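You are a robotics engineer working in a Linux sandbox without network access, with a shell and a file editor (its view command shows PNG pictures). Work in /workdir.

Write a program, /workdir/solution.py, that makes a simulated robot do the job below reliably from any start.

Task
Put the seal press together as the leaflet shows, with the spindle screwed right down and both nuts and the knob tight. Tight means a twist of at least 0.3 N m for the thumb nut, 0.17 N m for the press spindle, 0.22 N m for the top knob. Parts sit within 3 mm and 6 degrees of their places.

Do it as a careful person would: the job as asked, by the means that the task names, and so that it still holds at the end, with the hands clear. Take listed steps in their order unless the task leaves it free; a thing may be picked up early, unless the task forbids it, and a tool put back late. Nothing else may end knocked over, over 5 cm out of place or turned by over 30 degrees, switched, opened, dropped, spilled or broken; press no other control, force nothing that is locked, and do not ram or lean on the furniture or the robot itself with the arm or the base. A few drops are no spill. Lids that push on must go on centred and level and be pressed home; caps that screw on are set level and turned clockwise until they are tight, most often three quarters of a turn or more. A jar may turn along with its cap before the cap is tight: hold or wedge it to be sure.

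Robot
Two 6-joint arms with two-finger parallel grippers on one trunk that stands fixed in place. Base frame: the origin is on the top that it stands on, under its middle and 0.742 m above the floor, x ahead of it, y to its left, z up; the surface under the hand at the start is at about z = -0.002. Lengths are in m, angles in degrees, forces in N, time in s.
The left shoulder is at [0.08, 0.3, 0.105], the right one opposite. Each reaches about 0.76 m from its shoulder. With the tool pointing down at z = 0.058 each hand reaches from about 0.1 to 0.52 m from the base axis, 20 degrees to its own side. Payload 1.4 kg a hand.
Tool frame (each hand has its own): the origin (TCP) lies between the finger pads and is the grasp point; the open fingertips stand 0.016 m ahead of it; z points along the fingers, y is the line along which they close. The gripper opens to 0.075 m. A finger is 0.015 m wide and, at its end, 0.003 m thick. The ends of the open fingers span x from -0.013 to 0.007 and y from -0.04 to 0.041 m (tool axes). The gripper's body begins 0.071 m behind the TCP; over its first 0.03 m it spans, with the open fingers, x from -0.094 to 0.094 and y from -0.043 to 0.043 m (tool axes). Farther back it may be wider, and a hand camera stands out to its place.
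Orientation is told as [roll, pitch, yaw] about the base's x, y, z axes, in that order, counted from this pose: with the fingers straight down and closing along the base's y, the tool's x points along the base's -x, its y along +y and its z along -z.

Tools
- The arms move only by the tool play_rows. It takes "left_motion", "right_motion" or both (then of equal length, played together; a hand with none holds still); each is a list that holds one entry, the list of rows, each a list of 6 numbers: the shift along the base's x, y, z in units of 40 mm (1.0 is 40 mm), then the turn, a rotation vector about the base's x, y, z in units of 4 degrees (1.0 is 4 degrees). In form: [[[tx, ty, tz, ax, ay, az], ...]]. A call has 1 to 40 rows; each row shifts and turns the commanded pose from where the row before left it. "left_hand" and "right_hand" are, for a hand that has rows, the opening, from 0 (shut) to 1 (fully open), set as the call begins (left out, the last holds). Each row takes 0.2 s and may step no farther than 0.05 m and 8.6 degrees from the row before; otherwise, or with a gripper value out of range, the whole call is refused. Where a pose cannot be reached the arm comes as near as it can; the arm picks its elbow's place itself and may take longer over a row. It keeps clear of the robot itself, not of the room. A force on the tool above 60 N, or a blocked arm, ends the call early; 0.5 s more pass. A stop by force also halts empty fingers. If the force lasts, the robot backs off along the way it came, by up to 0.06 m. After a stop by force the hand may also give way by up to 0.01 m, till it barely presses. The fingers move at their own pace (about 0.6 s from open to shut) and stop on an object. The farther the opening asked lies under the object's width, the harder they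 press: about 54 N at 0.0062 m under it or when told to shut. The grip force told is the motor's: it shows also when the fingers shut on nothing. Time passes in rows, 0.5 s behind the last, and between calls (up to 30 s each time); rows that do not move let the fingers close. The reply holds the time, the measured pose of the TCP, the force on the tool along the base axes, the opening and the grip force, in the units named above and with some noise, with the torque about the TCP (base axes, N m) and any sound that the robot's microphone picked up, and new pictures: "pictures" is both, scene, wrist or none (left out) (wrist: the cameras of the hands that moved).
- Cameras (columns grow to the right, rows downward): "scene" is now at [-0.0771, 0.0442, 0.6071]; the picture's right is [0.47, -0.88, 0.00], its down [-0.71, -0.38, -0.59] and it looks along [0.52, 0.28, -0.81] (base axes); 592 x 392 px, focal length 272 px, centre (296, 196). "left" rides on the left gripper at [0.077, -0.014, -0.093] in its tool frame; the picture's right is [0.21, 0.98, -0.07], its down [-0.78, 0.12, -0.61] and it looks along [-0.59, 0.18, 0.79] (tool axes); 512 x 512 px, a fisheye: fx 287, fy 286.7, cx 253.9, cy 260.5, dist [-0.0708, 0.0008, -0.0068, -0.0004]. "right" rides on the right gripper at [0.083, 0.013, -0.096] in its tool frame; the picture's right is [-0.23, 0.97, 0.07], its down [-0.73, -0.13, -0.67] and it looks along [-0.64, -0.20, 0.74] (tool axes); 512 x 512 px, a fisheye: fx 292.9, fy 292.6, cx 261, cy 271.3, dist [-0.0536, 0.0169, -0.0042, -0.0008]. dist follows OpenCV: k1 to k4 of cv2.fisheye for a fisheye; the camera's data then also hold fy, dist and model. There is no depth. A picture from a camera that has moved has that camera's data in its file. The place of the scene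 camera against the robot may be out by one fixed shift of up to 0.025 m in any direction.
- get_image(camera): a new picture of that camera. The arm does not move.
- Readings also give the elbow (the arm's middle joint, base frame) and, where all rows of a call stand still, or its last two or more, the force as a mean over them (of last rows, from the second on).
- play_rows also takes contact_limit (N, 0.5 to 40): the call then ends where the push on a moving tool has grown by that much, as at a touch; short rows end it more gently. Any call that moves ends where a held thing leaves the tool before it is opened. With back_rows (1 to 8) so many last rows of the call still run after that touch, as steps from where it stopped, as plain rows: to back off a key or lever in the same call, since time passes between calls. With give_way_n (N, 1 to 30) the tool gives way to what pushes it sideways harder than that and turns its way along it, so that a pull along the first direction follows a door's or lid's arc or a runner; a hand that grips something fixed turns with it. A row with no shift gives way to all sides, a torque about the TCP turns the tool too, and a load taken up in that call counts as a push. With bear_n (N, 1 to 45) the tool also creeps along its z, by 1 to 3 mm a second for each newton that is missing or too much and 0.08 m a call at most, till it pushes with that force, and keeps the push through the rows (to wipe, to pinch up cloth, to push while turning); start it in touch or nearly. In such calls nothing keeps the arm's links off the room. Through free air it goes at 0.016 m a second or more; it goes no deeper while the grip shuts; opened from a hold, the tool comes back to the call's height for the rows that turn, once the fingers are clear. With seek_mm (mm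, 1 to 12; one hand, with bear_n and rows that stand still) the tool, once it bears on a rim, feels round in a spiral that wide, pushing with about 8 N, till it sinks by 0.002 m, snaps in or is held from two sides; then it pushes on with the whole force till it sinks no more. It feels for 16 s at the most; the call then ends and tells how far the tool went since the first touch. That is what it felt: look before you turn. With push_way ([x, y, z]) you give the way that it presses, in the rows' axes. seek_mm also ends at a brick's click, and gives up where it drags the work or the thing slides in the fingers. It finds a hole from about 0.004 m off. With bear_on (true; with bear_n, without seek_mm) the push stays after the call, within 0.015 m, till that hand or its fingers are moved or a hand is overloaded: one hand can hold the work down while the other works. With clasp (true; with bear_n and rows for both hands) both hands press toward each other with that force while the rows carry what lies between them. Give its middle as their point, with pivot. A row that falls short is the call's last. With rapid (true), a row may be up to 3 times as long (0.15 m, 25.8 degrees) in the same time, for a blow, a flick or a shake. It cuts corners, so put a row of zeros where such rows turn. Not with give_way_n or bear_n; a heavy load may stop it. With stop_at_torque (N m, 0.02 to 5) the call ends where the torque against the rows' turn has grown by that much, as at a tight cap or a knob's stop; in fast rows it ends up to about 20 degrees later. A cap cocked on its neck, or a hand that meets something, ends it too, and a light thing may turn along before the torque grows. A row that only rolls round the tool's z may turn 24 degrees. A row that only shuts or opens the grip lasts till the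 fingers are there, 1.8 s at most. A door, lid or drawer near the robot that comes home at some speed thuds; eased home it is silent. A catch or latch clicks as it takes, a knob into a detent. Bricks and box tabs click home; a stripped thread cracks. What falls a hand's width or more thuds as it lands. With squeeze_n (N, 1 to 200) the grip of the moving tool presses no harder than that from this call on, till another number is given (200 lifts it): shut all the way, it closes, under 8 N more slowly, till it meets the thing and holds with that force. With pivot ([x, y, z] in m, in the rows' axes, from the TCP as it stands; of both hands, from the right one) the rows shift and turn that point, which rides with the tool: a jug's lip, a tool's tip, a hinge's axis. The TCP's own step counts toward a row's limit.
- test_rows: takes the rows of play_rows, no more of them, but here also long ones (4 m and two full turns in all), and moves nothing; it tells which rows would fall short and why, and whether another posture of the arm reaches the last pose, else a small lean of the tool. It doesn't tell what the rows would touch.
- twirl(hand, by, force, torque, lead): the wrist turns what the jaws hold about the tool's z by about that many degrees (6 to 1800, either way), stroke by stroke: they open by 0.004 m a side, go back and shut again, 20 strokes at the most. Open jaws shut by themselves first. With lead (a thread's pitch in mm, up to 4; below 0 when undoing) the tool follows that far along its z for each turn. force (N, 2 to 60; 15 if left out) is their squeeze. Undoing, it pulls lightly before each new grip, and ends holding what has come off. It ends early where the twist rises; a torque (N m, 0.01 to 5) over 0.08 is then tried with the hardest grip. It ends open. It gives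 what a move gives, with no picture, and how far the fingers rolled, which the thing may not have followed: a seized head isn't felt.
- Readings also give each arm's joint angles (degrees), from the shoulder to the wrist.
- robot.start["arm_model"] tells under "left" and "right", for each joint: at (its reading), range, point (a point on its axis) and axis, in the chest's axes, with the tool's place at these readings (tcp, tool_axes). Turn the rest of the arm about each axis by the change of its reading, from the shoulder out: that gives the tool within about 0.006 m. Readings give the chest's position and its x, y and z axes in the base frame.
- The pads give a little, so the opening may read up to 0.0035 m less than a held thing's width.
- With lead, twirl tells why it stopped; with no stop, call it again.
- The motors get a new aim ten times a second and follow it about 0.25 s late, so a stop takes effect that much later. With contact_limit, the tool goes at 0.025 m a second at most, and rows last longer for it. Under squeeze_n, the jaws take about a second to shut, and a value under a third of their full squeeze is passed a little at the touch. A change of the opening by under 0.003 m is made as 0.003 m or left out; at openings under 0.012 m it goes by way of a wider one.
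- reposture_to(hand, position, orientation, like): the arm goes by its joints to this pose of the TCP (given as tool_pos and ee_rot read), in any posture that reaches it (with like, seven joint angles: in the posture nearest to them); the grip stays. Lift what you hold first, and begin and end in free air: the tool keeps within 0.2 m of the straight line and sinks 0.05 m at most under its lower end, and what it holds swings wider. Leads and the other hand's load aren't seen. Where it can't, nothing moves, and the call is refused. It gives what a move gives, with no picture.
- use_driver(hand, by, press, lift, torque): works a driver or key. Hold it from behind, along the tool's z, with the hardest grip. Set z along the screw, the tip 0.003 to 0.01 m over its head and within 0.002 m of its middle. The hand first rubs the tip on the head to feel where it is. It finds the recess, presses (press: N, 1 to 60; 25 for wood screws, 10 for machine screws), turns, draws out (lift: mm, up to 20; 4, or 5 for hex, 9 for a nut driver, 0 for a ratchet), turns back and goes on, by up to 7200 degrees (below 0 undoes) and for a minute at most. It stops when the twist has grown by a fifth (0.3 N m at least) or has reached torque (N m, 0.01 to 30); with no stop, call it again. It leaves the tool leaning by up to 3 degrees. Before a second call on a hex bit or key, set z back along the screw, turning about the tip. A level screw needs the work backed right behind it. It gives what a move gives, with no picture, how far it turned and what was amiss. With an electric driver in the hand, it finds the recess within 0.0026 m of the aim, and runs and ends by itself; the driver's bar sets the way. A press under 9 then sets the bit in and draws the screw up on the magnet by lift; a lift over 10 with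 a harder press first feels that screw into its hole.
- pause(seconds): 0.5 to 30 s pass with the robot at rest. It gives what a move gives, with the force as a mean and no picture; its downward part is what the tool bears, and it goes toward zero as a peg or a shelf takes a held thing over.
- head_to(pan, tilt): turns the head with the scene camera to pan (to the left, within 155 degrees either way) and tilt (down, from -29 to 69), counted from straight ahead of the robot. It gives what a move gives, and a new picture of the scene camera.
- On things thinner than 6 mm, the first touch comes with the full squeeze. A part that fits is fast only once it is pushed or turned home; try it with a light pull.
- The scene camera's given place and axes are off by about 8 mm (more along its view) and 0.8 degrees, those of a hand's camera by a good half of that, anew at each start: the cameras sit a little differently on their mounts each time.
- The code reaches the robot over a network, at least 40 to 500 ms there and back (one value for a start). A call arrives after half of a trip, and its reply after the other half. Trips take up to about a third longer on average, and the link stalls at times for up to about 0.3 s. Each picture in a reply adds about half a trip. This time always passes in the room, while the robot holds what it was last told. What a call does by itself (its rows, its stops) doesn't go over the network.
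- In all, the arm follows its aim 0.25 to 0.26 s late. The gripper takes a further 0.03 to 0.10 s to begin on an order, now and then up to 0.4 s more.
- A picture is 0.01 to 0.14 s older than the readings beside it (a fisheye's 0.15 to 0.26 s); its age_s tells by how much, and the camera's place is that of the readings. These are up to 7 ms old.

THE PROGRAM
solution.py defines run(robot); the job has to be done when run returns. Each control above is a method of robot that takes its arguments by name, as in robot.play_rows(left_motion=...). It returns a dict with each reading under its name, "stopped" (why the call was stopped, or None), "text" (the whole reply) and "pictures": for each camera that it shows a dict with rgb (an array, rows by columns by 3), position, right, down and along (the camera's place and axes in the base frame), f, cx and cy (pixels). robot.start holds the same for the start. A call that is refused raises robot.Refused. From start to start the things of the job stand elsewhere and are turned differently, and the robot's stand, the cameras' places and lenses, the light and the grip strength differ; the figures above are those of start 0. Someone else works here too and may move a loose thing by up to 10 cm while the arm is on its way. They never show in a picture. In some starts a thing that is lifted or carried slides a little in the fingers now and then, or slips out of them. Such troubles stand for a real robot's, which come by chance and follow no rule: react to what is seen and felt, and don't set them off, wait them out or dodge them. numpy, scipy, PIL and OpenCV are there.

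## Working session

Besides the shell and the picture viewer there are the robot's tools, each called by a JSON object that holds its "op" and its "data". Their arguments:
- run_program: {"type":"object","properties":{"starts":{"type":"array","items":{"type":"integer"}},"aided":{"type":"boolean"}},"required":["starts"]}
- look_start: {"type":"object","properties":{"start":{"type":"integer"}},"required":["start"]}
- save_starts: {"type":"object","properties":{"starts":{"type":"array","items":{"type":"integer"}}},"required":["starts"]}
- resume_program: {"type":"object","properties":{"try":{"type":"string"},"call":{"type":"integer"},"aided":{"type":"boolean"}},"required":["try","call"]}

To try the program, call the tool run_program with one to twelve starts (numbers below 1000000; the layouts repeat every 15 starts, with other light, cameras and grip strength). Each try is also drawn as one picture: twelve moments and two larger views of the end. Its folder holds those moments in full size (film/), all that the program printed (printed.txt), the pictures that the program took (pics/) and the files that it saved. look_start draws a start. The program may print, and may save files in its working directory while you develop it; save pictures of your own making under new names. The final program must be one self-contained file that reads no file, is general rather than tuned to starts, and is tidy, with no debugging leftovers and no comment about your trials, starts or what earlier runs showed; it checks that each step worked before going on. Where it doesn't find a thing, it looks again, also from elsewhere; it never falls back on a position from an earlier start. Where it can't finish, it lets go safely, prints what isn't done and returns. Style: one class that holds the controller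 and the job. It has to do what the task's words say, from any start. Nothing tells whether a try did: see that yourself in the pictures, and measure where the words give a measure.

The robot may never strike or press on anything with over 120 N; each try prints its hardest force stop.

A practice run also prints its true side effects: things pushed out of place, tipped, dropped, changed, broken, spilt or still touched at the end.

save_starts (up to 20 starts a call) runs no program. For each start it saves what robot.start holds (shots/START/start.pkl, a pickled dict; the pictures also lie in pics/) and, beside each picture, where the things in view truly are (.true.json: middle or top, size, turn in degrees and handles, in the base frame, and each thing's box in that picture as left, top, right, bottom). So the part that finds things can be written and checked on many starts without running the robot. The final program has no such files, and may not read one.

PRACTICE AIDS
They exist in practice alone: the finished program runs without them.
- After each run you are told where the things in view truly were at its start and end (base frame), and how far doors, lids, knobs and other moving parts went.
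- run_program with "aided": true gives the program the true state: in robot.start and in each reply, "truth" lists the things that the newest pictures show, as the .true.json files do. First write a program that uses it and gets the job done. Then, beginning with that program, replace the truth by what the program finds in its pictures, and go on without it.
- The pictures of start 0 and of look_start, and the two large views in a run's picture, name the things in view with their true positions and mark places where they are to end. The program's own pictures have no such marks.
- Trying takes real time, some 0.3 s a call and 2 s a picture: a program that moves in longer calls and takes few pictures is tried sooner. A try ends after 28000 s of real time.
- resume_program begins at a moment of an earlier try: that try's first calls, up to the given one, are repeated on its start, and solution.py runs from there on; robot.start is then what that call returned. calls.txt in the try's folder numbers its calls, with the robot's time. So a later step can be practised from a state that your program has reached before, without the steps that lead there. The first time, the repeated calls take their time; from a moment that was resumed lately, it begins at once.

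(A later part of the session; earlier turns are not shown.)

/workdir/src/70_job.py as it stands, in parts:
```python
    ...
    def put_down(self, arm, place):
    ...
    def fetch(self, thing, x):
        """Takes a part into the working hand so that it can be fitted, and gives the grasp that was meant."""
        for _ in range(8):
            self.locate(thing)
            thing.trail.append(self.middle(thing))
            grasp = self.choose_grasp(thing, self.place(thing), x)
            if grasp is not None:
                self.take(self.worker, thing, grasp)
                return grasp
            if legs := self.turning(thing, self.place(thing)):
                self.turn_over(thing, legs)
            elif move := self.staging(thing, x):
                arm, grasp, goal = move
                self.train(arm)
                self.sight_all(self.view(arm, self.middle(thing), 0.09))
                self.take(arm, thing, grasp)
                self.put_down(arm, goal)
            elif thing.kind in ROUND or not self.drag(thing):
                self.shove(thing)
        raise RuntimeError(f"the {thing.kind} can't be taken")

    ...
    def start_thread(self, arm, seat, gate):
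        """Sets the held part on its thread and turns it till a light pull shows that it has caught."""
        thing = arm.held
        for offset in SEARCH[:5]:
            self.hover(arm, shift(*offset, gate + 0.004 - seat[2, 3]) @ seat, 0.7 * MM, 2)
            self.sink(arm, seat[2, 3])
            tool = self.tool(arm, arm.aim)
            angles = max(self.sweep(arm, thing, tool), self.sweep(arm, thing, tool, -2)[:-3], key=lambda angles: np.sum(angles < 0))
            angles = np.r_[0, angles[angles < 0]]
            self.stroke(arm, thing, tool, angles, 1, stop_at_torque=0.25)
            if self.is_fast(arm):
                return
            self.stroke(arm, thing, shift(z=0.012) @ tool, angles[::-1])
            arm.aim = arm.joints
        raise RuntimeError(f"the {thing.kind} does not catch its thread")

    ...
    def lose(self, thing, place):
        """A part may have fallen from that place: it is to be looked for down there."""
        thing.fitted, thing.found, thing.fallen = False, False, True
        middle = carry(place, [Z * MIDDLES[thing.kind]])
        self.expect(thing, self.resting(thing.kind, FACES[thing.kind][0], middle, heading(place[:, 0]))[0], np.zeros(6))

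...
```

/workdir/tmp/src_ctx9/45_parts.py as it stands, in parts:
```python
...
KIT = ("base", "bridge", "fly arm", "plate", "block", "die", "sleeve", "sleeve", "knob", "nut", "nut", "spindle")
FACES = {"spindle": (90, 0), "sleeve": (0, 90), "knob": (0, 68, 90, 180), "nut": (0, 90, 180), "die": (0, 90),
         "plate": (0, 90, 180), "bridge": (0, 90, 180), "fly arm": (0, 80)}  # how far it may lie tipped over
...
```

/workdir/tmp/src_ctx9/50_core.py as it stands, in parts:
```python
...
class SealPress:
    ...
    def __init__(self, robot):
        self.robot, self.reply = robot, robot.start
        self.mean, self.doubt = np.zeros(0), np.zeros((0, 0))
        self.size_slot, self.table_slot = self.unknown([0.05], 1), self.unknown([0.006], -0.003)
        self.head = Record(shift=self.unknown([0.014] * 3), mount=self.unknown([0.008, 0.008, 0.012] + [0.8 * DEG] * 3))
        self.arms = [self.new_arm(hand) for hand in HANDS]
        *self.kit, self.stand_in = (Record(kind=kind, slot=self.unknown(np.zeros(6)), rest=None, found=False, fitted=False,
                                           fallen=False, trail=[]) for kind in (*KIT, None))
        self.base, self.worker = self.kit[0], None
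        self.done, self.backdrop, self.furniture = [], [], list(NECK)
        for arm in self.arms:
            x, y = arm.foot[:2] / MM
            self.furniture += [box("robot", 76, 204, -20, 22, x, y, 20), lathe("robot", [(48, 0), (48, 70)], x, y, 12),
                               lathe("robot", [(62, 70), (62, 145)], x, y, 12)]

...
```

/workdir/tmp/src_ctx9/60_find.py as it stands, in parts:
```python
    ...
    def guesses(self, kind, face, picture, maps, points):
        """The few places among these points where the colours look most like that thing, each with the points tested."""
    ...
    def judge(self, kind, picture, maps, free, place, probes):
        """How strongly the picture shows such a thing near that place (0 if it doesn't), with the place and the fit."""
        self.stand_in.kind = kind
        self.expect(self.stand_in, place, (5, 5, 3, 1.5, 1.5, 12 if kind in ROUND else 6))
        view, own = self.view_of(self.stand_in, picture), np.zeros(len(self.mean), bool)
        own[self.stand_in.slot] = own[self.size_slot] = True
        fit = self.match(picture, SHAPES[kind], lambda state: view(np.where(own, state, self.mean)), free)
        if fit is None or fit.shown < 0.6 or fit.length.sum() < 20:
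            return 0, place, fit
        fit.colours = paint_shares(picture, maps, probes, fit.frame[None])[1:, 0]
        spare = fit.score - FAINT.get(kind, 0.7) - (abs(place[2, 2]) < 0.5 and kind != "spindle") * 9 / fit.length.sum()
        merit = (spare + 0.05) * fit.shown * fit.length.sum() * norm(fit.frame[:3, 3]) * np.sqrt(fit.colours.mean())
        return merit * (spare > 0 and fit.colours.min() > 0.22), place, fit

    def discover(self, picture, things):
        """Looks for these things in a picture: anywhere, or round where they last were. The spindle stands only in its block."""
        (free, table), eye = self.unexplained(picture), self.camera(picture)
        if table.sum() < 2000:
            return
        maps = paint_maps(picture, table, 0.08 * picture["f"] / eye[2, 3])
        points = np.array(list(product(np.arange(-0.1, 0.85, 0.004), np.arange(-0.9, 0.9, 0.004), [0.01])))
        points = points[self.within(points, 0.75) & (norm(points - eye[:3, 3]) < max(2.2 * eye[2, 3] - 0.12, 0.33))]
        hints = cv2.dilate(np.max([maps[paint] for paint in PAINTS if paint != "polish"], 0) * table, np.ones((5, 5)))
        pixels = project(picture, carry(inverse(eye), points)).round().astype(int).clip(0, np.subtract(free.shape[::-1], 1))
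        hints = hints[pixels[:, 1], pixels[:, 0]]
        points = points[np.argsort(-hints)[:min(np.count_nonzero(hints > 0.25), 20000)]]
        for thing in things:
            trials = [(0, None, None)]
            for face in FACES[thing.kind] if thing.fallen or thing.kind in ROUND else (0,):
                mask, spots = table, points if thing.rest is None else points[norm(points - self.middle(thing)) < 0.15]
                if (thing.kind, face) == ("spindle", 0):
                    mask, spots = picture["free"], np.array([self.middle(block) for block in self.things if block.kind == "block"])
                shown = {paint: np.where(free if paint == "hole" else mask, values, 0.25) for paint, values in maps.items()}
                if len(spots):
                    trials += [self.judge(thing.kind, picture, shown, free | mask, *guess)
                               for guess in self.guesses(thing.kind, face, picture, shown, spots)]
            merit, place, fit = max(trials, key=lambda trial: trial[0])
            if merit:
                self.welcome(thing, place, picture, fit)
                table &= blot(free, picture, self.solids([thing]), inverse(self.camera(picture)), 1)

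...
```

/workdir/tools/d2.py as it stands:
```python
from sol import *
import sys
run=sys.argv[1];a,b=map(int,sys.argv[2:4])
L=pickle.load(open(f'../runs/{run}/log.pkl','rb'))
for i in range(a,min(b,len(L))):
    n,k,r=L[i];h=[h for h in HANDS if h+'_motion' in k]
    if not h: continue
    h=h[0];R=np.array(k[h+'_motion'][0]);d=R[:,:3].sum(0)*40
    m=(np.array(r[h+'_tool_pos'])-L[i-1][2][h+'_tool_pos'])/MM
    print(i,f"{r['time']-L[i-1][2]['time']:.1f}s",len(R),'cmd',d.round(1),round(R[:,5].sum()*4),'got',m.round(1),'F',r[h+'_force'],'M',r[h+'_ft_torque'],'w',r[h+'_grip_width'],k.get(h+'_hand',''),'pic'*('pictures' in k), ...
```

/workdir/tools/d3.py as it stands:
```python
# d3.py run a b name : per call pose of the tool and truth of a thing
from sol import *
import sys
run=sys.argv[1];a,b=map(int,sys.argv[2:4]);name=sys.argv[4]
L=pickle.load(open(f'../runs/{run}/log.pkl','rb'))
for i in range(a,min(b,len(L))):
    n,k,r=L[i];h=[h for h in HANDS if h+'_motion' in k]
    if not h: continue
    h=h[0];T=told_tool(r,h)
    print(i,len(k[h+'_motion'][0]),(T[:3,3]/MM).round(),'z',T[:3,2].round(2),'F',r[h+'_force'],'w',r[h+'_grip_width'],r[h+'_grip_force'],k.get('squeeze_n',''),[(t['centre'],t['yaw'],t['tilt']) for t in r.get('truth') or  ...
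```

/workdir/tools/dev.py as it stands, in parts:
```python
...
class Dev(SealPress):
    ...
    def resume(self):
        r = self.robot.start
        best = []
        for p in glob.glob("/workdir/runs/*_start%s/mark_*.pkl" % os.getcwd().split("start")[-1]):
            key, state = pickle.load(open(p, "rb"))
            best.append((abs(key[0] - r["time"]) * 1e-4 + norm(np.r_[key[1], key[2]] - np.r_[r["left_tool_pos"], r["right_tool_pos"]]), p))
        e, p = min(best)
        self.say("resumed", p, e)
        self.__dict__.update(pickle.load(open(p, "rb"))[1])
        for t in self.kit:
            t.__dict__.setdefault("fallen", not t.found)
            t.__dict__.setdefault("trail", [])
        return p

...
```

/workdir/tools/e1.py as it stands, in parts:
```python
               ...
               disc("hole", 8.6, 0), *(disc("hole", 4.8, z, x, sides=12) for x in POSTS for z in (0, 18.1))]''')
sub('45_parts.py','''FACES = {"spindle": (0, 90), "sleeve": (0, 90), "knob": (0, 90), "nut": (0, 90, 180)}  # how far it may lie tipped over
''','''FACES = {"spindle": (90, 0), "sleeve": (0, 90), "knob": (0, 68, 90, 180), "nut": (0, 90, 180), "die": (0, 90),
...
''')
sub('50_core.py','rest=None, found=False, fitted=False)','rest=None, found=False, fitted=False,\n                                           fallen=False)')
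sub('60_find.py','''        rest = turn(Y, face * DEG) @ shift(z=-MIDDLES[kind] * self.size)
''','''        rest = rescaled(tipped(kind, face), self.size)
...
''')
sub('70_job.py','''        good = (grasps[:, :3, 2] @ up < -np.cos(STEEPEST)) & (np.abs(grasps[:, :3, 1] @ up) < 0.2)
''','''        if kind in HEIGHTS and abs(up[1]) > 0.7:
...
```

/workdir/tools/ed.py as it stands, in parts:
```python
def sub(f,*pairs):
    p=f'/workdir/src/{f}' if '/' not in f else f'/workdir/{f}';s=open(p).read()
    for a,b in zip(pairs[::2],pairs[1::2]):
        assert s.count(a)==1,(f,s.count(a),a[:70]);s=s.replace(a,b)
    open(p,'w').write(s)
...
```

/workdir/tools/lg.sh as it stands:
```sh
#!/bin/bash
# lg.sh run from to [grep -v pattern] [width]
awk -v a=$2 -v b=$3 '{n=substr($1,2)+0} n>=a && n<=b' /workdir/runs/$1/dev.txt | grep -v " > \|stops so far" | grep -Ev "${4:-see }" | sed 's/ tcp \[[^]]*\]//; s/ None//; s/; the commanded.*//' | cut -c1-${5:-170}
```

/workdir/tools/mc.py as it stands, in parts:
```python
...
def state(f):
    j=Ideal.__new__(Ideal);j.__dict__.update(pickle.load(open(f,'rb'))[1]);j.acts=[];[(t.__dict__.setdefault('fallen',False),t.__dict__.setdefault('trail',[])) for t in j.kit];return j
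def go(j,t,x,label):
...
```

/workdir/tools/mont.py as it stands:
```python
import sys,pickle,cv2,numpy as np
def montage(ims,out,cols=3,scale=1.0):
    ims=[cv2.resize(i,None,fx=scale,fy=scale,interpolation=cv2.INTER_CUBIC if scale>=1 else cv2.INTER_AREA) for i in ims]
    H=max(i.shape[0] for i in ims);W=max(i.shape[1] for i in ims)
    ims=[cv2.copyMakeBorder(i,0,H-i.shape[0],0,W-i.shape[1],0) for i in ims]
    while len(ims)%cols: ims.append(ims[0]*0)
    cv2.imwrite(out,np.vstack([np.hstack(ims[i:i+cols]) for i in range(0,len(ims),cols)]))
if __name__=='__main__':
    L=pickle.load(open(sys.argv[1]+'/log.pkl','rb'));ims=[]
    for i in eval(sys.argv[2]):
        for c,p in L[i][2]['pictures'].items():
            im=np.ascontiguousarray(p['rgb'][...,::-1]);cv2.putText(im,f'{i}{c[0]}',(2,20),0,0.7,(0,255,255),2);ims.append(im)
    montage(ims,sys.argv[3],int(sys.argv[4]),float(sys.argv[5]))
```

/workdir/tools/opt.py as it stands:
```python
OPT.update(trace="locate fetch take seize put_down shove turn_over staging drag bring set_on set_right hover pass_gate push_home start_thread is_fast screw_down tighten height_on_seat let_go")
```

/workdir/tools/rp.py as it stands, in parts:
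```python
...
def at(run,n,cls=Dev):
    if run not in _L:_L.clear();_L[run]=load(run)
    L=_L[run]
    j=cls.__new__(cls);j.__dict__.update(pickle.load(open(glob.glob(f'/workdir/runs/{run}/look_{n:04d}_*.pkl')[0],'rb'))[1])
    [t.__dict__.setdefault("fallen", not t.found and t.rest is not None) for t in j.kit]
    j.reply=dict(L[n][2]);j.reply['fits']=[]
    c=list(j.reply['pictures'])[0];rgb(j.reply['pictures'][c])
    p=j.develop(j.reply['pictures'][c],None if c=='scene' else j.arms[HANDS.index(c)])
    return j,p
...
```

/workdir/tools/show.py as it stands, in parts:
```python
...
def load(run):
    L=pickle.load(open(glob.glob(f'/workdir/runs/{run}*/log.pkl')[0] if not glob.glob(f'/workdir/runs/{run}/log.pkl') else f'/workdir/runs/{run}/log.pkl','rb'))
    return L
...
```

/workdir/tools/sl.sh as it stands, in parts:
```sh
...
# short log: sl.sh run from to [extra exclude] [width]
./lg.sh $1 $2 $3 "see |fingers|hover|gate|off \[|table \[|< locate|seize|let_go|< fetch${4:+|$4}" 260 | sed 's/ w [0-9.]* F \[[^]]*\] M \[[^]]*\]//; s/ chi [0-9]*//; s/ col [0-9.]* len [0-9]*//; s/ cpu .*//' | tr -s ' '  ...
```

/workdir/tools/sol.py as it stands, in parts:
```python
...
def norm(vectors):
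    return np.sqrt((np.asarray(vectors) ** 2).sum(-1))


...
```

View /workdir/tmp/a.png

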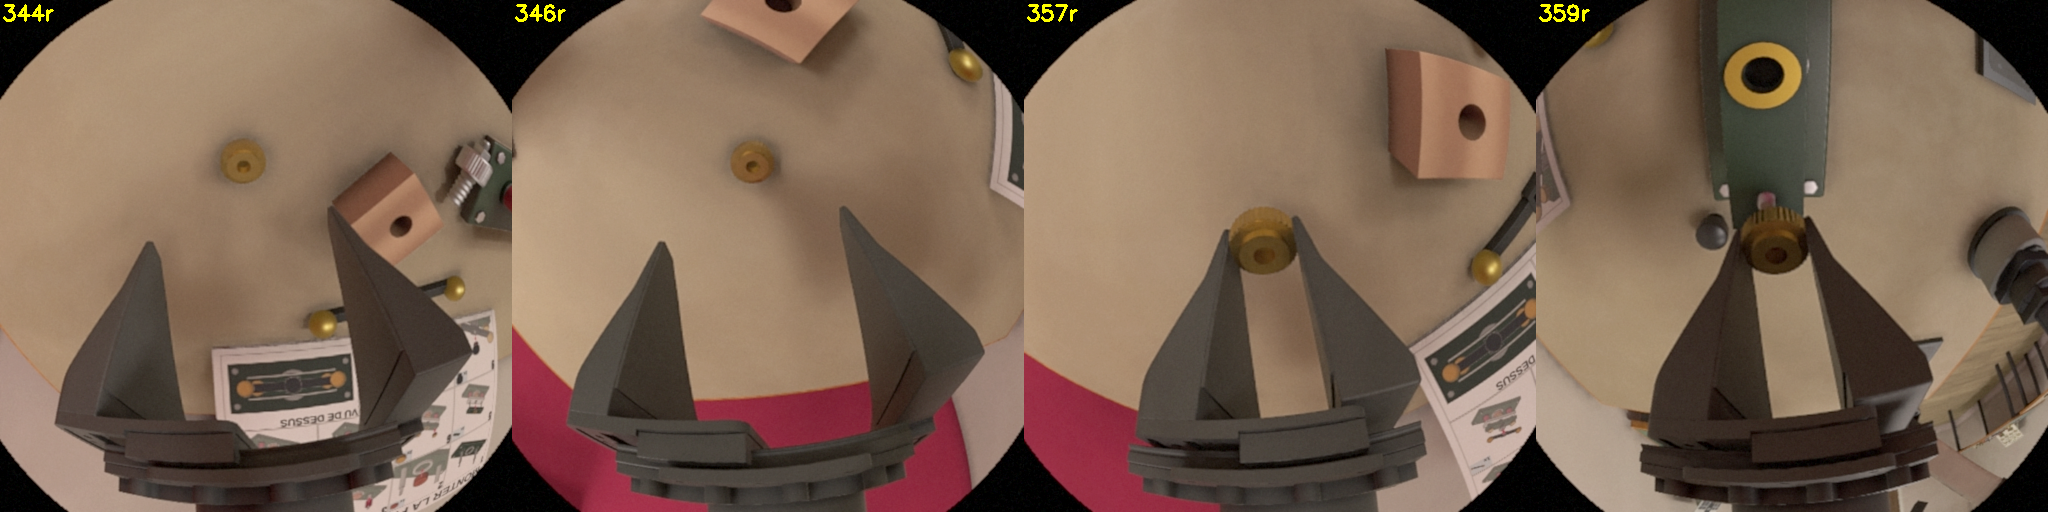

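```bash
cd /workdir/tools && cat > t2.py <<'E'
import glob,re,numpy as np,collections
R=[]
for f in glob.glob('../runs/01[89]_*/dev.txt')+glob.glob('../runs/02*/dev.txt'):
    C=[]
    for l in open(f):
        m=re.search(r'\[(\d+) .*see cand (\w+) face (\d+) m (\S+) sc (\S+) col (\S+) sh (\S+) len (\d+) \[(\S+) (\S+)',l)
        if m: C.append((int(m[1]),m[2],*map(float,m.groups()[2:])))
        m=re.search(r'\[(\d+) .*FOUND (nut|knob|sleeve|die) True face (\d+) .*chi \S+ \[(\S+) (\S+) .*err \[(\S+) (\S+).* tilt (\d+)',l)
        if m and abs(float(m[6]))+abs(float(m[7]))<20:
            c=[x for x in C if x[0]==int(m[1]) and x[1]==m[2] and abs(x[8]-float(m[4]))+abs(x[9]-float(m[5]))<45 and x[3]>0]
            if c: R.append((f.split('/')[2],int(m[1]),m[2],int(m[8]),c))
print(len(R))
for be in (.65,.55,.5,.45,.4,.3):
  for pw in (.5,.25,0):
    W=collections.Counter()
    for run,n,kind,tilt,c in R:
        if max(x[7] for x in c)<90: continue
        b=max(c,key=lambda x:((x[4]-be)*x[7]-9*(30<x[2]<150))*x[6]*(x[5] if not(kind=='nut' and x[2]==180) else (x[5]+.85)/2)**pw)
        W[(kind,round(tilt/90)*90,int(b[2]))]+=abs(b[2]-tilt)>30
    print(be,pw,{k:v for k,v in W.items() if v})
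E=collections.defaultdict(list)
for run,n,kind,tilt,c in R:
    if kind=='nut' and {0,180}<={x[2] for x in c} and max(x[7] for x in c)>90:
        a,b=(max((x for x in c if x[2]==F),key=lambda x:x[3]) for F in (0,180))
        E[round(tilt/90)].append(round((b[4]*b[7]-a[4]*a[7])/max(b[7]-a[7],10),2))
for k in E: print(k,len(E[k]),sorted(E[k])[-25:])
E
python3 t2.py
```

```text
433
0.65 0.5 {('nut', 90, 0): 2, ('knob', 0, 180): 5}
0.65 0.25 {('nut', 90, 0): 2, ('knob', 0, 180): 5}
0.65 0 {('nut', 90, 0): 2, ('knob', 0, 180): 5}
0.55 0.5 {('nut', 90, 180): 1, ('knob', 0, 180): 5, ('nut', 90, 0): 1}
0.55 0.25 {('nut', 90, 180): 1, ('knob', 0, 180): 5, ('nut', 90, 0): 1}
0.55 0 {('nut', 90, 180): 1, ('knob', 0, 180): 5, ('nut', 90, 0): 1}
0.5 0.5 {('nut', 90, 180): 2, ('knob', 0, 180): 5}
0.5 0.25 {('nut', 90, 180): 2, ('knob', 0, 180): 5}
0.5 0 {('nut', 90, 180): 1, ('knob', 0, 180): 5, ('nut', 90, 0): 1}
0.45 0.5 {('nut', 90, 180): 2, ('knob', 0, 180): 5}
0.45 0.25 {('nut', 90, 180): 2, ('knob', 0, 180): 5}
0.45 0 {('nut', 90, 180): 2, ('knob', 0, 180): 5}
0.4 0.5 {('nut', 90, 180): 2, ('knob', 0, 180): 5}
0.4 0.25 {('nut', 90, 180): 2, ('knob', 0, 180): 5}
0.4 0 {('nut', 90, 180): 2, ('knob', 0, 180): 5}
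0.3 0.5 {('nut', 90, 180): 2, ('knob', 0, 180): 5}
0.3 0.25 {('nut', 90, 180): 2, ('knob', 0, 180): 5}
0.3 0 {('nut', 90, 180): 2, ('knob', 0, 180): 5}
0 56 [0.0, 0.01, 0.01, 0.01, 0.02, 0.02, 0.02, 0.02, 0.03, 0.03, 0.03, 0.04, 0.04, 0.05, 0.05, 0.05, 0.06, 0.06, 0.07, 0.08, 0.09, 0.1, 0.11, 0.13, 0.26]
2 5 [0.93, 0.94, 0.95, 0.99, 0.99]
1 2 [0.49, 0.6]
```

```bash
cd /workdir/tools && cat >> t2.py <<'E'
print()
for run,n,kind,tilt,c in R:
    F=sorted({x[2] for x in c})
    if (kind=='knob' and 180 in F) or (kind=='nut' and 45<tilt<135):
        print(run[1:3],run[-2:],n,kind,tilt,*[f"f{b[2]:.0f} m{b[3]} s{b[4]} c{b[5]} L{b[7]:.0f} |" for b in (max((x for x in c if x[2]==f),key=lambda x:x[3]) for f in F)])
E
python3 t2.py | sed -n '/^$/,$p' | awk 'NR<26 || /nut/'; grep -h "FOUND knob" ../runs/027*/dev.txt | grep -v "face 0" | cut -c1-150
```

```text
19 35 284 nut 94 f0 m1.84 s0.74 c0.54 L122 | f180 m1.49 s0.71 c0.57 L154 |
19 35 286 nut 94 f90 m3.31 s0.88 c0.8 L125 |
19 35 304 nut 94 f90 m1.64 s0.79 c0.65 L136 |
19 35 306 nut 94 f90 m2.74 s0.85 c0.79 L121 |
27 60 3 knob 0 f0 m8.44 s0.99 c0.66 L34 | f180 m6.02 s0.89 c0.68 L34 |
27 58 3 knob 0 f0 m10.14 s1.0 c0.82 L48 | f68 m2.2 s0.91 c0.81 L49 | f180 m9.47 s0.99 c0.84 L47 |
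27 58 579 knob 0 f0 m7.8 s0.96 c0.75 L133 | f180 m6.45 s0.95 c0.75 L135 |
27 59 3 knob 0 f0 m9.78 s0.99 c0.7 L40 | f68 m1.75 s0.94 c0.71 L40 | f180 m6.85 s0.89 c0.71 L41 |
27 59 149 knob 0 f0 m1.07 s0.74 c0.73 L100 | f180 m1.3 s0.77 c0.81 L99 |
27 59 548 knob 0 f0 m7.04 s0.93 c0.81 L125 | f180 m5.16 s0.88 c0.81 L128 |
27 59 550 knob 0 f0 m5.55 s0.87 c0.75 L126 | f180 m4.07 s0.83 c0.79 L128 |
27 61 634 knob 0 f0 m8.21 s0.99 c0.69 L121 | f180 m6.96 s0.98 c0.69 L122 |
27 65 3 knob 0 f0 m9.16 s0.99 c0.76 L44 | f68 m1.71 s0.93 c0.74 L43 | f180 m8.19 s0.97 c0.77 L43 |
27 65 562 knob 0 f0 m8.66 s0.99 c0.72 L141 | f180 m6.45 s0.94 c0.75 L142 |
27 53 3 knob 0 f0 m6.64 s0.99 c0.6 L32 | f180 m6.32 s0.99 c0.61 L32 |
27 53 339 nut 94 f0 m2.84 s0.79 c0.59 L81 | f180 m1.91 s0.73 c0.45 L101 |
27 53 341 nut 94 f90 m3.83 s0.91 c0.77 L115 |
27 53 343 nut 94 f90 m1.15 s0.77 c0.61 L131 |
27 53 667 knob 0 f0 m8.24 s0.98 c0.74 L125 | f180 m6.4 s0.94 c0.75 L129 |
27 53 669 knob 0 f0 m8.49 s0.98 c0.78 L128 | f180 m7.4 s0.97 c0.79 L133 |
27 63 3 knob 0 f0 m9.59 s0.99 c0.73 L53 | f180 m9.2 s0.99 c0.75 L53 |
27 63 562 knob 0 f0 m6.69 s0.94 c0.67 L139 | f180 m5.67 s0.95 c0.68 L139 |
24 45 129 knob 0 f0 m9.04 s0.98 c0.82 L129 | f180 m7.3 s0.96 c0.83 L128 |
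24 45 159 knob 0 f0 m8.82 s0.96 c0.83 L131 | f180 m6.74 s0.92 c0.84 L130 |
[149 235s]   FOUND knob True face 180 sc 0.77 col 0.81 len 99 chi 3 [421. 297. 5.] err [9.3 1.7 0.9] true [0.412 0.295 0.008] yaw -52.0 tilt 0
```

```bash
cd /workdir/tools && cat > t3.py <<'E'
from sol import *
import re
from mont import montage
T=[]
for r in (53,54,55,56,58,59,61,62):
    L=pickle.load(open(f'../runs/027_start{r}/log.pkl','rb'))
    for held in (False,True):
        for i,(n,k,rp) in enumerate(L):
            F=[f for f in rp.get('fits',[]) if f['kind']=='die' and f['held']==held and f['camera']!='scene' and norm(f['frame'][:3,3])<.215]
            if F:
                f=F[0];im=cv2.imread(rp['pictures'][f['camera']]['file']);u,v=f['pixels'].mean(0).astype(int)
                T.append(cv2.resize(cv2.getRectSubPix(im,(110,110),(float(u),float(v))),None,fx=1.7,fy=1.7));break
cv2.imwrite('../tmp/a.png',np.vstack([np.hstack(T[0:16:2]),np.hstack(T[1:16:2])]))
E
python3 t3.py
```

```text
(no output)
```

View /workdir/tmp/a.png

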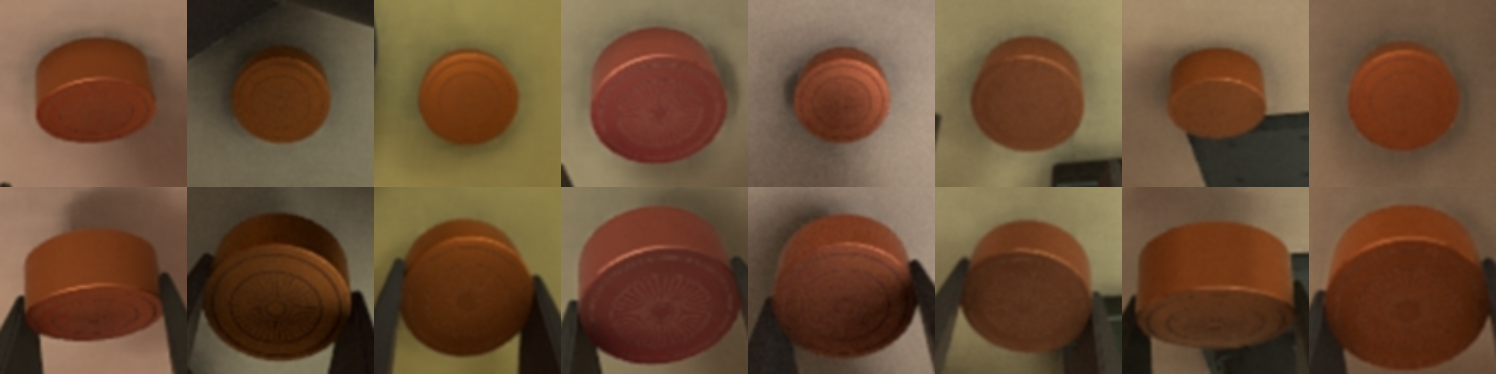

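```bash
cd /workdir/tools && python3 - <<'E'
from ed import *
sub('60_find.py','merit = (spare + 0.05) *','merit = (spare + 0.25) *',
'for guess in self.guesses(thing.kind, face, picture, shown, spots)]','for guess in self.guesses(thing.kind, face or 180 * thing.upended, picture, shown, spots)]')
sub('45_parts.py','"knob": (0, 68, 90, 180)','"knob": (0, 68, 90)')
sub('50_core.py','fallen=False, trail=[])','fallen=False, upended=False, trail=[])')
sub('70_job.py','''        raise RuntimeError(f"the {thing.kind} does not catch its thread")''','''        thing.upended = thing.fallen  # it looks much the same upside down
        raise RuntimeError(f"the {thing.kind} does not catch its thread")''',
'''                self.put_down(arm, goal)
            elif''','''                self.put_down(arm, goal)
                thing.upended = False
            elif''',
'thing.fitted, thing.found, thing.fallen = False, False, True','thing.fitted, thing.found, thing.upended, thing.fallen = False, False, False, True')
for f in ('dev.py','mc.py','rp.py'):
    s=open(f).read()
    s=s.replace('t.__dict__.setdefault("trail", [])\n','t.__dict__.setdefault("trail", []), t.__dict__.setdefault("upended", False)\n')
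    s=s.replace("t.__dict__.setdefault('trail',[]))","t.__dict__.setdefault('trail',[]),t.__dict__.setdefault('upended',False))")
    s=s.replace('[t.__dict__.setdefault("fallen", not t.found and t.rest is not None) for','[(t.__dict__.setdefault("fallen", not t.found and t.rest is not None),t.__dict__.setdefault("upended",False)) for')
    open(f,'w').write(s)
E
./sl.sh 027_start62 690 720 "not found|MARK rec|take part|height_on_seat \[" 200 | cut -c1-60,150-200,61-120 | head; grep "force on the tool.*@" ../runs/027_start62/dev.txt | sed 's/.*@//'; python3 d3.py 027_start62 705 713 spindle | cut -c1-130
```

```text
[710 1382s] STOPPED play_rows stopped in row 5 (right hand): the force on the tool passed its limit at 60 N (the reading
 step>set_on>push_home>hover>settle>glide
705 1 [ 274. -160.  130.] z [ 0.61 -0.36 -0.71] F [-5.8, 0.3, 2.7] w 0.0293 60.1  [([0.282, -0.162, 0.112], 161.0, 1)]
706 1 [ 274. -161.  130.] z [ 0.61 -0.36 -0.7 ] F [-4.0, 1.9, -1.1] w 0.0293 60.0  [([0.282, -0.162, 0.112], 161.0, 1)]
707 2 [ 275. -160.  129.] z [ 0.62 -0.36 -0.7 ] F [-11.3, 4.8, 6.8] w 0.0293 60.1  [([0.282, -0.162, 0.112], 162.0, 1)]
708 9 [ 274. -160.  130.] z [ 0.62 -0.36 -0.7 ] F [-7.2, 4.8, 3.5] w 0.0293 60.2  [([0.282, -0.162, 0.112], 161.0, 0)]
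709 1 [ 274. -161.  130.] z [ 0.62 -0.36 -0.7 ] F [-5.6, 2.9, -2.9] w 0.0293 60.0  [([0.282, -0.162, 0.112], 161.0, 1)]
710 5 [ 274. -160.  131.] z [ 0.61 -0.36 -0.71] F [-0.6, -3.3, -1.7] w 0.0293 60.1  [([0.281, -0.162, 0.113], 160.0, 4)]
711 2 [ 274. -160.  137.] z [ 0.6  -0.35 -0.72] F [1.8, 0.4, -6.2] w 0.0293 59.7  [([0.282, -0.162, 0.118], 160.0, 2)]
712 2 [ 273. -161.  148.] z [ 0.6  -0.35 -0.72] F [0.7, 0.0, -5.1] w 0.0293 59.7  [([0.281, -0.162, 0.13], 160.0, 3)]
```

```bash
cd /workdir/tools && ./lg.sh 027_start62 640 710 "see (cand|sleeve|die|knob|plate|nut|fly|block)|FOUND|not found" 260 | sed 's/ w [0-9.]* F/ F/; s/ M \[[^]]*\]//; s/ sh [0-9.]* len/ L/; s/ d 0\.[0-9]*//; s/ true.*//' | tr -s ' ' | cut -c1-140 | tail -32; python3 d2.py 027_start62 702 711 | cut -c1-100
```

```text
[649 1277s] see spindle held OK sc 0.63 L 350 chi 4 [1.6 -0.1 -0.8 -0.8 -1. -0.5] err [0.1 -5. 1.]
[649 1277s] < take F [1.0 0.2 -4.0] part [-156.2 -140. 44.3] tilt [24.5 51.8] yaw 58.2 [0.39 -0.3 0.037] yaw 74.0 tilt 91
[651 1282s] < hover F [-3.6 1.6 -1.7] part [-326.7 -63.2 25.9] tilt [28.6 49.7] yaw 16.5 [0.318 -0.463 0.018] yaw 74.0 tilt 92
[660 1295s] < let_go F [2.4 -1.7 -0.8]
[660 1295s] < put_down F [2.4 -1.7 -0.8]
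[662 1298s] see base no sc 0.70 L 37 chi -1 [-4.7 -2.6 -2.9 -0.2 0.4 -0.3]
[662 1298s] < locate F [4.2 -3.0 2.0] [0.317 -0.463 0.006] yaw 64.0 tilt 90
[665 1307s] see spindle OK sc 0.60 L 361 chi 11 [-3.8 -0. 5.4 -0.8 1.5 0.1] err [-2.5 -4.9 4.2]
[667 1310s] see spindle OK sc 0.65 L 347 chi 1 [-0.9 -0.6 1.7 -0.5 0.6 0.2] err [-3.3 -4.1 4.5]
[671 1316s] < seize F [-0.4 -0.8 2.8] part [-326. -60.1 15.7] tilt [28.4 49.7] yaw 65.8 [0.317 -0.464 0.006] yaw 64.0 tilt 90
[673 1319s] see spindle held OK sc 0.67 L 252 chi 2 [-1.2 0.9 -1.2 0.7 0.8 0.4] err [-3. -4.2 5.4]
[673 1319s] < take F [2.1 0.0 -5.4] part [-314.5 -41.7 45.8] tilt [28.4 49.7] yaw 61.7 [0.298 -0.453 0.035] yaw 56.0 tilt 89
[673 1319s] < fetch [-5.7 0. 47.7] F [2.1 0.0 -5.4] part [-314.5 -41.7 45.8] tilt [28.4 49.7] yaw 61.7 [0.298 -0.453 0.035] yaw 56.0 tilt 89
[676 1331s] see spindle held OK sc 0.80 L 257 chi 7 [-0.5 -0.6 -3.9 -0.5 1.4 0.4] err [2.3 -3.5 7.9]
[676 1331s] see base OK sc 0.79 L 420 chi 4 [1.7 0.6 0.3 0.2 -0.8 0.2]
[676 1331s] see bridge OK sc 0.66 L 219 chi 3 [-0.6 -0. 0.9 -0.1 -0. -0.1] err [2.6 -3.4 3.2]
[676 1331s] < bring [0.7 -0.7 74.3] F [-0.2 -0.3 -1.5] part [0.6 -0.6 112.1] tilt [-1. -3.] yaw -119.7 [0.283 -0.162 0.129] yaw 161.0 tilt 3
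[678 1334s] see spindle held OK sc 0.80 L 256 chi 5 [-0.3 0.2 -3.7 -0.2 0.9 0.9] err [1.9 -3.4 7.1]
[678 1334s] see base OK sc 0.79 L 355 chi 6 [1.1 0.9 -0.1 0.1 -0.6 0.3]
[678 1334s] see bridge OK sc 0.80 L 217 chi 15 [-0.7 -1. -0.1 -0.3 0. -0.1] err [2.7 -3.3 3.2]
[678 1334s] < hover F [0.2 -0.5 -0.5] part [0.6 -0.7 108.7] tilt [-0.5 -0.] yaw -120.5 [0.282 -0.162 0.126] yaw 160.0 tilt 0
[686 1347s] see spindle held OK sc 0.82 L 257 chi 4 [-0.6 -0.1 -2.9 -0.4 1.3 1.2] err [1.9 -3.2 6.9]
[686 1347s] see base OK sc 0.82 L 384 chi 4 [1.9 0.3 0.5 0. -0.7 0.3]
[686 1347s] see bridge OK sc 0.89 L 213 chi 15 [-0.5 -0.9 0.4 -0.4 -0.1 -0.1] err [2.8 -3.3 3.2]
[688 1350s] < hover F [0.8 1.5 -1.0] part [2.5 -0.1 109.2] tilt [-0.2 -0.3] yaw -119.8 [0.282 -0.16 0.126] yaw 160.0 tilt 1
[693 1356s] < pass_gate [0.7 -0.7 74.3] F [0.4 -0.2 -0.3] part [1.3 -0.9 102.2] tilt [0.1 0.] yaw -119.3 [0.282 -0.161 0.119] yaw 161.0 tilt
[702 1369s] see spindle held OK sc 0.82 L 256 chi 4 [-0.4 -0.1 -3.3 -0.5 1.2 0.5] err [1.9 -3.8 7.3]
[702 1369s] see base OK sc 0.81 L 402 chi 2 [0.9 -0.3 0.9 -0.1 -0.6 -0.]
[702 1369s] see bridge OK sc 0.87 L 201 chi 14 [-1.1 -0.8 -0.9 -0.1 0.2 -0.3] err [2.9 -3.2 3.3]
[703 1371s] < hover F [-2.1 -0.2 -0.1] part [0. -0.5 96.5] tilt [0.1 -0.2] yaw -119.7 [0.282 -0.162 0.114] yaw 161.0 tilt 0
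[710 1382s] STOPPED play_rows stopped in row 5 (right hand): the force on the tool passed its limit at 60 N (the readings are from after the
[710 1382s] !!! TROUBLE the right arm stopped in row 5 (right hand): the force on the tool passed its limit at 60 N (the readings are from a
702 1.1s 1 cmd [0. 0. 0.] 0 got [0. 0. 0.] F [-3.0, -0.9, -0.6] M [0.11, 0.11, -0.07] w 0.0293  pic 
703 2.2s 5 cmd [0.4 0.3 2.3] 0 got [ 0.3 -0.3  2.3] F [-2.1, -0.2, -0.1] M [0.03, 0.13, -0.02] w 0.0
704 1.1s 1 cmd [-0.  -0.  -2.6] 0 got [-0.2  0.3 -2.3] F [-2.7, 0.2, 1.3] M [0.06, 0.15, -0.04] w 0.
705 1.1s 1 cmd [-0.  -0.  -2.6] 0 got [ 0.1 -0.2 -0.4] F [-5.8, 0.3, 2.7] M [0.02, 0.13, -0.01] w 0.
706 1.1s 1 cmd [-0.7 -1.7  3.8] 0 got [-0.2 -0.8  0.7] F [-4.0, 1.9, -1.1] M [-0.04, -0.02, -0.02] w
707 1.3s 2 cmd [ 0.6  1.6 -5.6] 0 got [ 0.4  0.6 -1.1] F [-11.3, 4.8, 6.8] M [-0.01, 0.13, -0.02] w 
708 2.8s 9 cmd [-0.1 -0.2  1.9] 0 got [-0.4  0.1  0.3] F [-7.2, 4.8, 3.5] M [0.04, 0.1, -0.06] w 0.0
709 1.1s 1 cmd [-0.6 -1.5  3.1] 0 got [ 0.  -0.5  0.6] F [-5.6, 2.9, -2.9] M [0.04, -0.05, -0.01] w 
710 2.2s 5 cmd [0.5 2.3 1.3] 0 got [-0.3  0.5  0.4] F [-0.6, -3.3, -1.7] M [-0.02, -0.04, 0.03] w 0.
```

```bash
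cd /workdir/tools && cat > vl.sh <<'E'
#!/bin/bash
# log with sightings: vl.sh run from to "kinds regex" [width]
./lg.sh $1 $2 $3 "see cand|not found|MARK" 280 | awk -v k="see ($4)" '!/ see / || $0~k' | sed 's/ w [0-9.]* F/ F/; s/ M \[[^]]*\]//; s/ sh [0-9.]* len/ L/; s/ d 0\.[0-9]*//; s/ true.*//' | tr -s ' ' | cut -c1-${5:-140}
E
chmod +x vl.sh; ./vl.sh 027_start56 455 640 "spindle|bridge" | grep -v "hover\|let_go" | awk 'NR<22 || NR>38' | head -36;  ./vl.sh 027_start56 470 620 "none" | grep hover | head -6; ./vl.sh 027_start61 168 181 plate; python3 d3.py 027_start61 177 182 plate | cut -c1-130
```

```text
[455 843s] < seize F [-3.6 0.7 2.7] part [-173.8 116. 12.6] tilt [-38. 42.8] yaw 126.6 [0.399 -0.376 0.016] yaw 0.0 tilt 90
[457 845s] see spindle held OK sc 0.63 L 325 chi 5 [2.9 -0.2 0.3 0.1 -0.5 -0.] err [1.2 1.4 -2.1]
[457 845s] < take F [2.1 0.5 -4.6] part [-183.2 125.3 39.9] tilt [-38.2 42.6] yaw 135.4 [0.4 -0.389 0.045] yaw 2.0 tilt 90
[457 845s] < fetch [-4.3 -0. 45.] F [2.1 0.5 -4.6] part [-183.2 125.3 39.9] tilt [-38.2 42.6] yaw 135.4 [0.4 -0.389 0.045] yaw 2.0 tilt 90
[460 855s] see spindle held OK sc 0.67 L 325 chi 2 [1.4 -0.3 -0.1 -0.1 0.8 0.1] err [7.5 2.1 -0.2]
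[460 855s] see bridge OK sc 0.81 L 599 chi 4 [-0.1 0.4 -0.2 -0.1 0.2 -0.5] err [3.8 1.8 -0.8]
[460 855s] < bring [0.5 1.2 78.8] F [1.3 2.1 0.3] part [-0.6 -0.3 119.4] tilt [0.1 0.3] yaw -120.2 [0.335 -0.133 0.158] yaw 172.0 tilt 2
[462 858s] see spindle held OK sc 0.72 L 325 chi 2 [1. -0.1 -0.2 -0.1 0.7 -0.] err [7.5 2.3 0.2]
[462 858s] see bridge OK sc 0.92 L 507 chi 4 [0.2 0.5 -0.1 -0.3 -0. -0.4] err [3.8 1.8 -0.9]
[471 869s] see spindle held OK sc 0.71 L 325 chi 1 [0.8 -0.2 -0.1 0.1 0.6 0.1] err [7.9 2. 0.2]
[471 869s] see bridge OK sc 0.90 L 515 chi 6 [-0.1 0.2 0.1 -0.3 0.1 -0.5] err [3.8 1.8 -0.9]
[499 906s] see spindle held OK sc 0.71 L 326 chi 1 [0.4 0.1 -0.1 0.1 0.7 -0.1] err [8. 2. -0.2]
[499 906s] see bridge OK sc 0.90 L 509 chi 5 [0.1 0.2 -0.4 -0.1 0.1 -0.6] err [3.8 1.8 -0.9]
[501 908s] see spindle held OK sc 0.70 L 325 chi 1 [0.3 0.1 -0.1 0.1 0.5 -0.] err [8.1 2.9 -0.1]
[501 908s] see bridge OK sc 0.91 L 508 chi 3 [0.1 0.3 -0.2 -0.1 -0. -0.4] err [3.8 1.8 -0.9]
[512 922s] see spindle held OK sc 0.69 L 325 chi 0 [0.6 -0.1 -0.1 0.2 0.1 0.] err [7.8 3. 0.1]
[512 922s] see bridge OK sc 0.89 L 522 chi 3 [-0.2 0.5 0.1 -0.1 0. -0.3] err [3.8 1.8 -0.9]
[544 963s] see spindle held OK sc 0.69 L 325 chi 0 [0.1 0. -0. -0. 0.4 -0.] err [7.9 3. -0.2]
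[544 963s] see bridge OK sc 0.87 L 513 chi 3 [-0.1 0.1 -0. -0. 0. -0.4] err [3.8 1.8 -0.9]
[546 966s] see spindle held OK sc 0.67 L 326 chi 0 [0.1 0.1 -0. 0.2 0.4 -0.1] err [8.1 3.4 -0.2]
[546 966s] see bridge OK sc 0.87 L 554 chi 5 [-0.8 0.8 -0.3 0.1 -0.1 -0.3] err [3.8 1.8 -0.9]
[472 871s] < hover F [0.3 0.6 0.7] part [0.5 1.7 109.] tilt [0.1 -0.4] yaw -120.1 [0.333 -0.134 0.147] yaw 172.0 tilt 3
[481 883s] < hover F [-2.8 -0.5 -2.5] part [1.1 2.6 107.7] tilt [-0.1 -0.4] yaw -119.9 [0.332 -0.134 0.145] yaw 172.0 tilt 3
[489 894s] < hover F [-0.5 0.9 0.0] part [-0.1 1.3 109.1] tilt [0.3 -0.4] yaw -120.1 [0.334 -0.134 0.147] yaw 172.0 tilt 3
[502 910s] < hover F [0.1 1.8 -0.9] part [1. 2.2 109.4] tilt [-0.1 -0.3] yaw -120.0 [0.332 -0.134 0.147] yaw 172.0 tilt 2
[514 926s] < hover F [-1.9 0.2 -2.6] part [-1.5 1. 109.9] tilt [-0.1 0.1] yaw -120.0 [0.334 -0.135 0.148] yaw 172.0 tilt 2
[524 938s] < hover F [-1.0 0.6 -0.3] part [2.1 0.5 110.3] tilt [0.1 -0.1] yaw -120.2 [0.332 -0.132 0.148] yaw 172.0 tilt 2
[169 245s] < height_on_seat -0.0004 F [3.1 2.3 1.1] [0.338 -0.12 0.041] yaw 101.0 tilt 0
[169 245s] k 1.0672 table [-1.24] base [383.03 -162.8 -1.94] 136.61
[169 245s] right off [0.37 -0.55 -0.18 1.5 -1.78 1.72] shift [3.78 2.5 -2.11] give [0.05 0.11 0.34 1.66] play [-0. -0.03 -0.05 -0.02 0.01 0.
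[169 245s] < height_on_seat F [3.1 2.3 1.1] [0.686 -0.294 0.017] yaw 41.0 tilt 0
[171 252s] FOUND plate True face 0 sc 0.92 col 0.68 len 914 chi 2 [682. -293. 19.] err [-4. 0.8 -1.2]
[171 252s] < locate F [-8.8 -0.3 -2.2] [0.686 -0.294 0.017] yaw 41.0 tilt 0
[174 259s] see plate OK sc 0.86 L 618 chi 1 [-0.5 -1.5 -0.8 -0.2 0.3 -0.1] err [-3.4 0.2 -1.4]
[176 263s] see plate OK sc 0.81 L 558 chi 1 [-0. -0.5 0.4 -0.3 0.1 -0.2] err [-3.4 0.1 -1.2]
[178 266s] see plate OK sc 0.86 L 620 chi 0 [0.2 -0.1 -0.4 -0.1 -0.1 -0.] err [-3.3 0.1 -1.4]
[181 269s] !!! TROUBLE the fingers met something at the plate @ step>fetch>take>seize>reach_for
177 5 [ 673. -306.   51.] z [ 0.55  0.48 -0.69] F [8.0, -2.1, -0.4] w 0.0589 0.1  [([0.686, -0.294, 0.017], 41.0, 0)]
178 1 [ 678. -307.   58.] z [ 0.57  0.47 -0.67] F [-8.4, 0.7, -0.3] w 0.0589 0.1  [([0.686, -0.294, 0.017], 41.0, 0)]
179 2 [ 678. -304.   52.] z [ 0.56  0.47 -0.68] F [-8.1, 0.6, -0.7] w 0.0589 0.2  [([0.686, -0.294, 0.017], 41.0, 0)]
180 2 [ 682. -301.   43.] z [ 0.56  0.47 -0.68] F [-6.7, -0.4, 0.0] w 0.0589 0.0  [([0.686, -0.294, 0.017], 41.0, 0)]
181 1 [ 683. -300.   41.] z [ 0.56  0.47 -0.68] F [-6.2, 1.0, 1.6] w 0.0589 0.0  [([0.686, -0.294, 0.017], 41.0, 0)]
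```

```bash
cd /workdir/tools && cat > gates.py <<'E'
import glob,re,sys,numpy as np,collections
A=collections.defaultdict(list)
for f in sorted(x for g in sys.argv[2:] for x in glob.glob(f'../runs/{g}/dev.txt')):
    kind=None;n=0;e={};g=''
    for l in open(f):
        m=re.search(r'> set_on (\w+)',l)
        if m: kind=m[1]
        m=re.search(r'> seize \w+ spindle \[(.*?)\]',l)
        if m: g=m[1]
        if '> pass_gate' in l or '> start_thread' in l: n=0
        if '> hover' in l: n+=1
        m=re.search(r'see (spindle held|bridge) OK sc (\S+) .*len (\d+) .*err \[(.*?)\] .*tilt (\d+)',l)
        if m: e[m[1]]=(np.array(m[4].split(),float),m[2],m[3],m[5])
        if '< pass_gate' in l or '< start_thread' in l or 'not go on' in l:
            A[kind].append(n)
            if kind==sys.argv[1] and len(e)==2: print(f[9:11],f[17:19],'n',n,'g',g,(e['spindle held'][0]-e['bridge'][0]).round(1),*e['spindle held'][1:])
for k in A: print(k,sorted(collections.Counter(A[k]).items()))
E
python3 gates.py spindle '019*' '027*'
```

```text
19 33 n 1 g -5.7 0. 50.1 [-0.8  0.3  1.3] 0.75 246 1
19 35 n 1 g -0. -0. 48.7 [-0.1 -0.2  0.1] 0.80 301 1
19 37 n 1 g -4.3 0. 44.2 [ 1.5 -0.5 -0.3] 0.76 315 2
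19 41 n 2 g -5.7 0. 50.2 [ 0.3 -0.9 -1. ] 0.79 361 2
19 44 n 1 g -5.7 0. 48.5 [-0.6  0.1  1.2] 0.74 225 1
19 45 n 1 g -0.1 1. 46.3 [ 0.1 -0.5  0.8] 0.69 290 1
19 46 n 1 g -5.7 0. 51.1 [ 1.   0.  -0.7] 0.74 259 0
19 47 n 1 g -4.3 0. 42.6 [-0.4  0.   0. ] 0.82 243 1
19 48 n 1 g -5.7 0. 50.1 [-1.   0.   1.6] 0.82 263 1
19 50 n 1 g -0. -0. 48.4 [-0.5 -0.2 -0.1] 0.69 276 1
27 53 n 1 g -1.2 -1.7 46.6 [-0.2 -0.7  0.7] 0.82 300 2
27 54 n 1 g -5.7 0. 49.2 [-0.2 -0.5 -1.3] 0.85 242 1
27 55 n 1 g -0. 0. 48.9 [-0.3  0.5  2.4] 0.82 286 2
27 56 n 16 g -4.3 -0. 45. [4.  0.5 3.2] 0.46 330 5
27 56 n 1 g -4. 0. 45.5 [ 2.8  0.6 -1.4] 0.69 375 1
27 57 n 1 g -5.7 -0. 47.9 [ 0.6 -0.6 -1.2] 0.76 242 0
27 58 n 1 g -4.6 -0. 42.8 [ 0.6 -1.2 -0.1] 0.71 312 0
27 59 n 1 g -5.7 -0. 48.6 [ 0.1 -0.1  0.9] 0.67 214 1
27 60 n 1 g 0.1 1. 46.3 [-0.7 -0.9  0.6] 0.82 272 1
27 61 n 2 g -5.7 -0. 51.3 [-0.1  0.2  0.3] 0.67 254 4
27 62 n 2 g -5.7 0. 47.7 [-0.9  0.1  3.7] 0.82 257 2
27 62 n 1 g -5.7 -0. 47.8 [-0.5  0.4  0.6] 0.76 260 1
27 63 n 1 g -5.7 -0. 50.2 [0.7 0.2 1.5] 0.84 242 1
27 65 n 1 g -0. -0. 48.6 [-1.2 -0.1  0.3] 0.79 314 1
die [(1, 24)]
sleeve [(1, 83), (2, 8), (3, 5)]
plate [(1, 45), (16, 1)]
bridge [(1, 22)]
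nut [(1, 40), (2, 2), (3, 1), (4, 1)]
spindle [(1, 20), (2, 3), (16, 1)]
fly [(1, 40)]
knob [(1, 19)]
```

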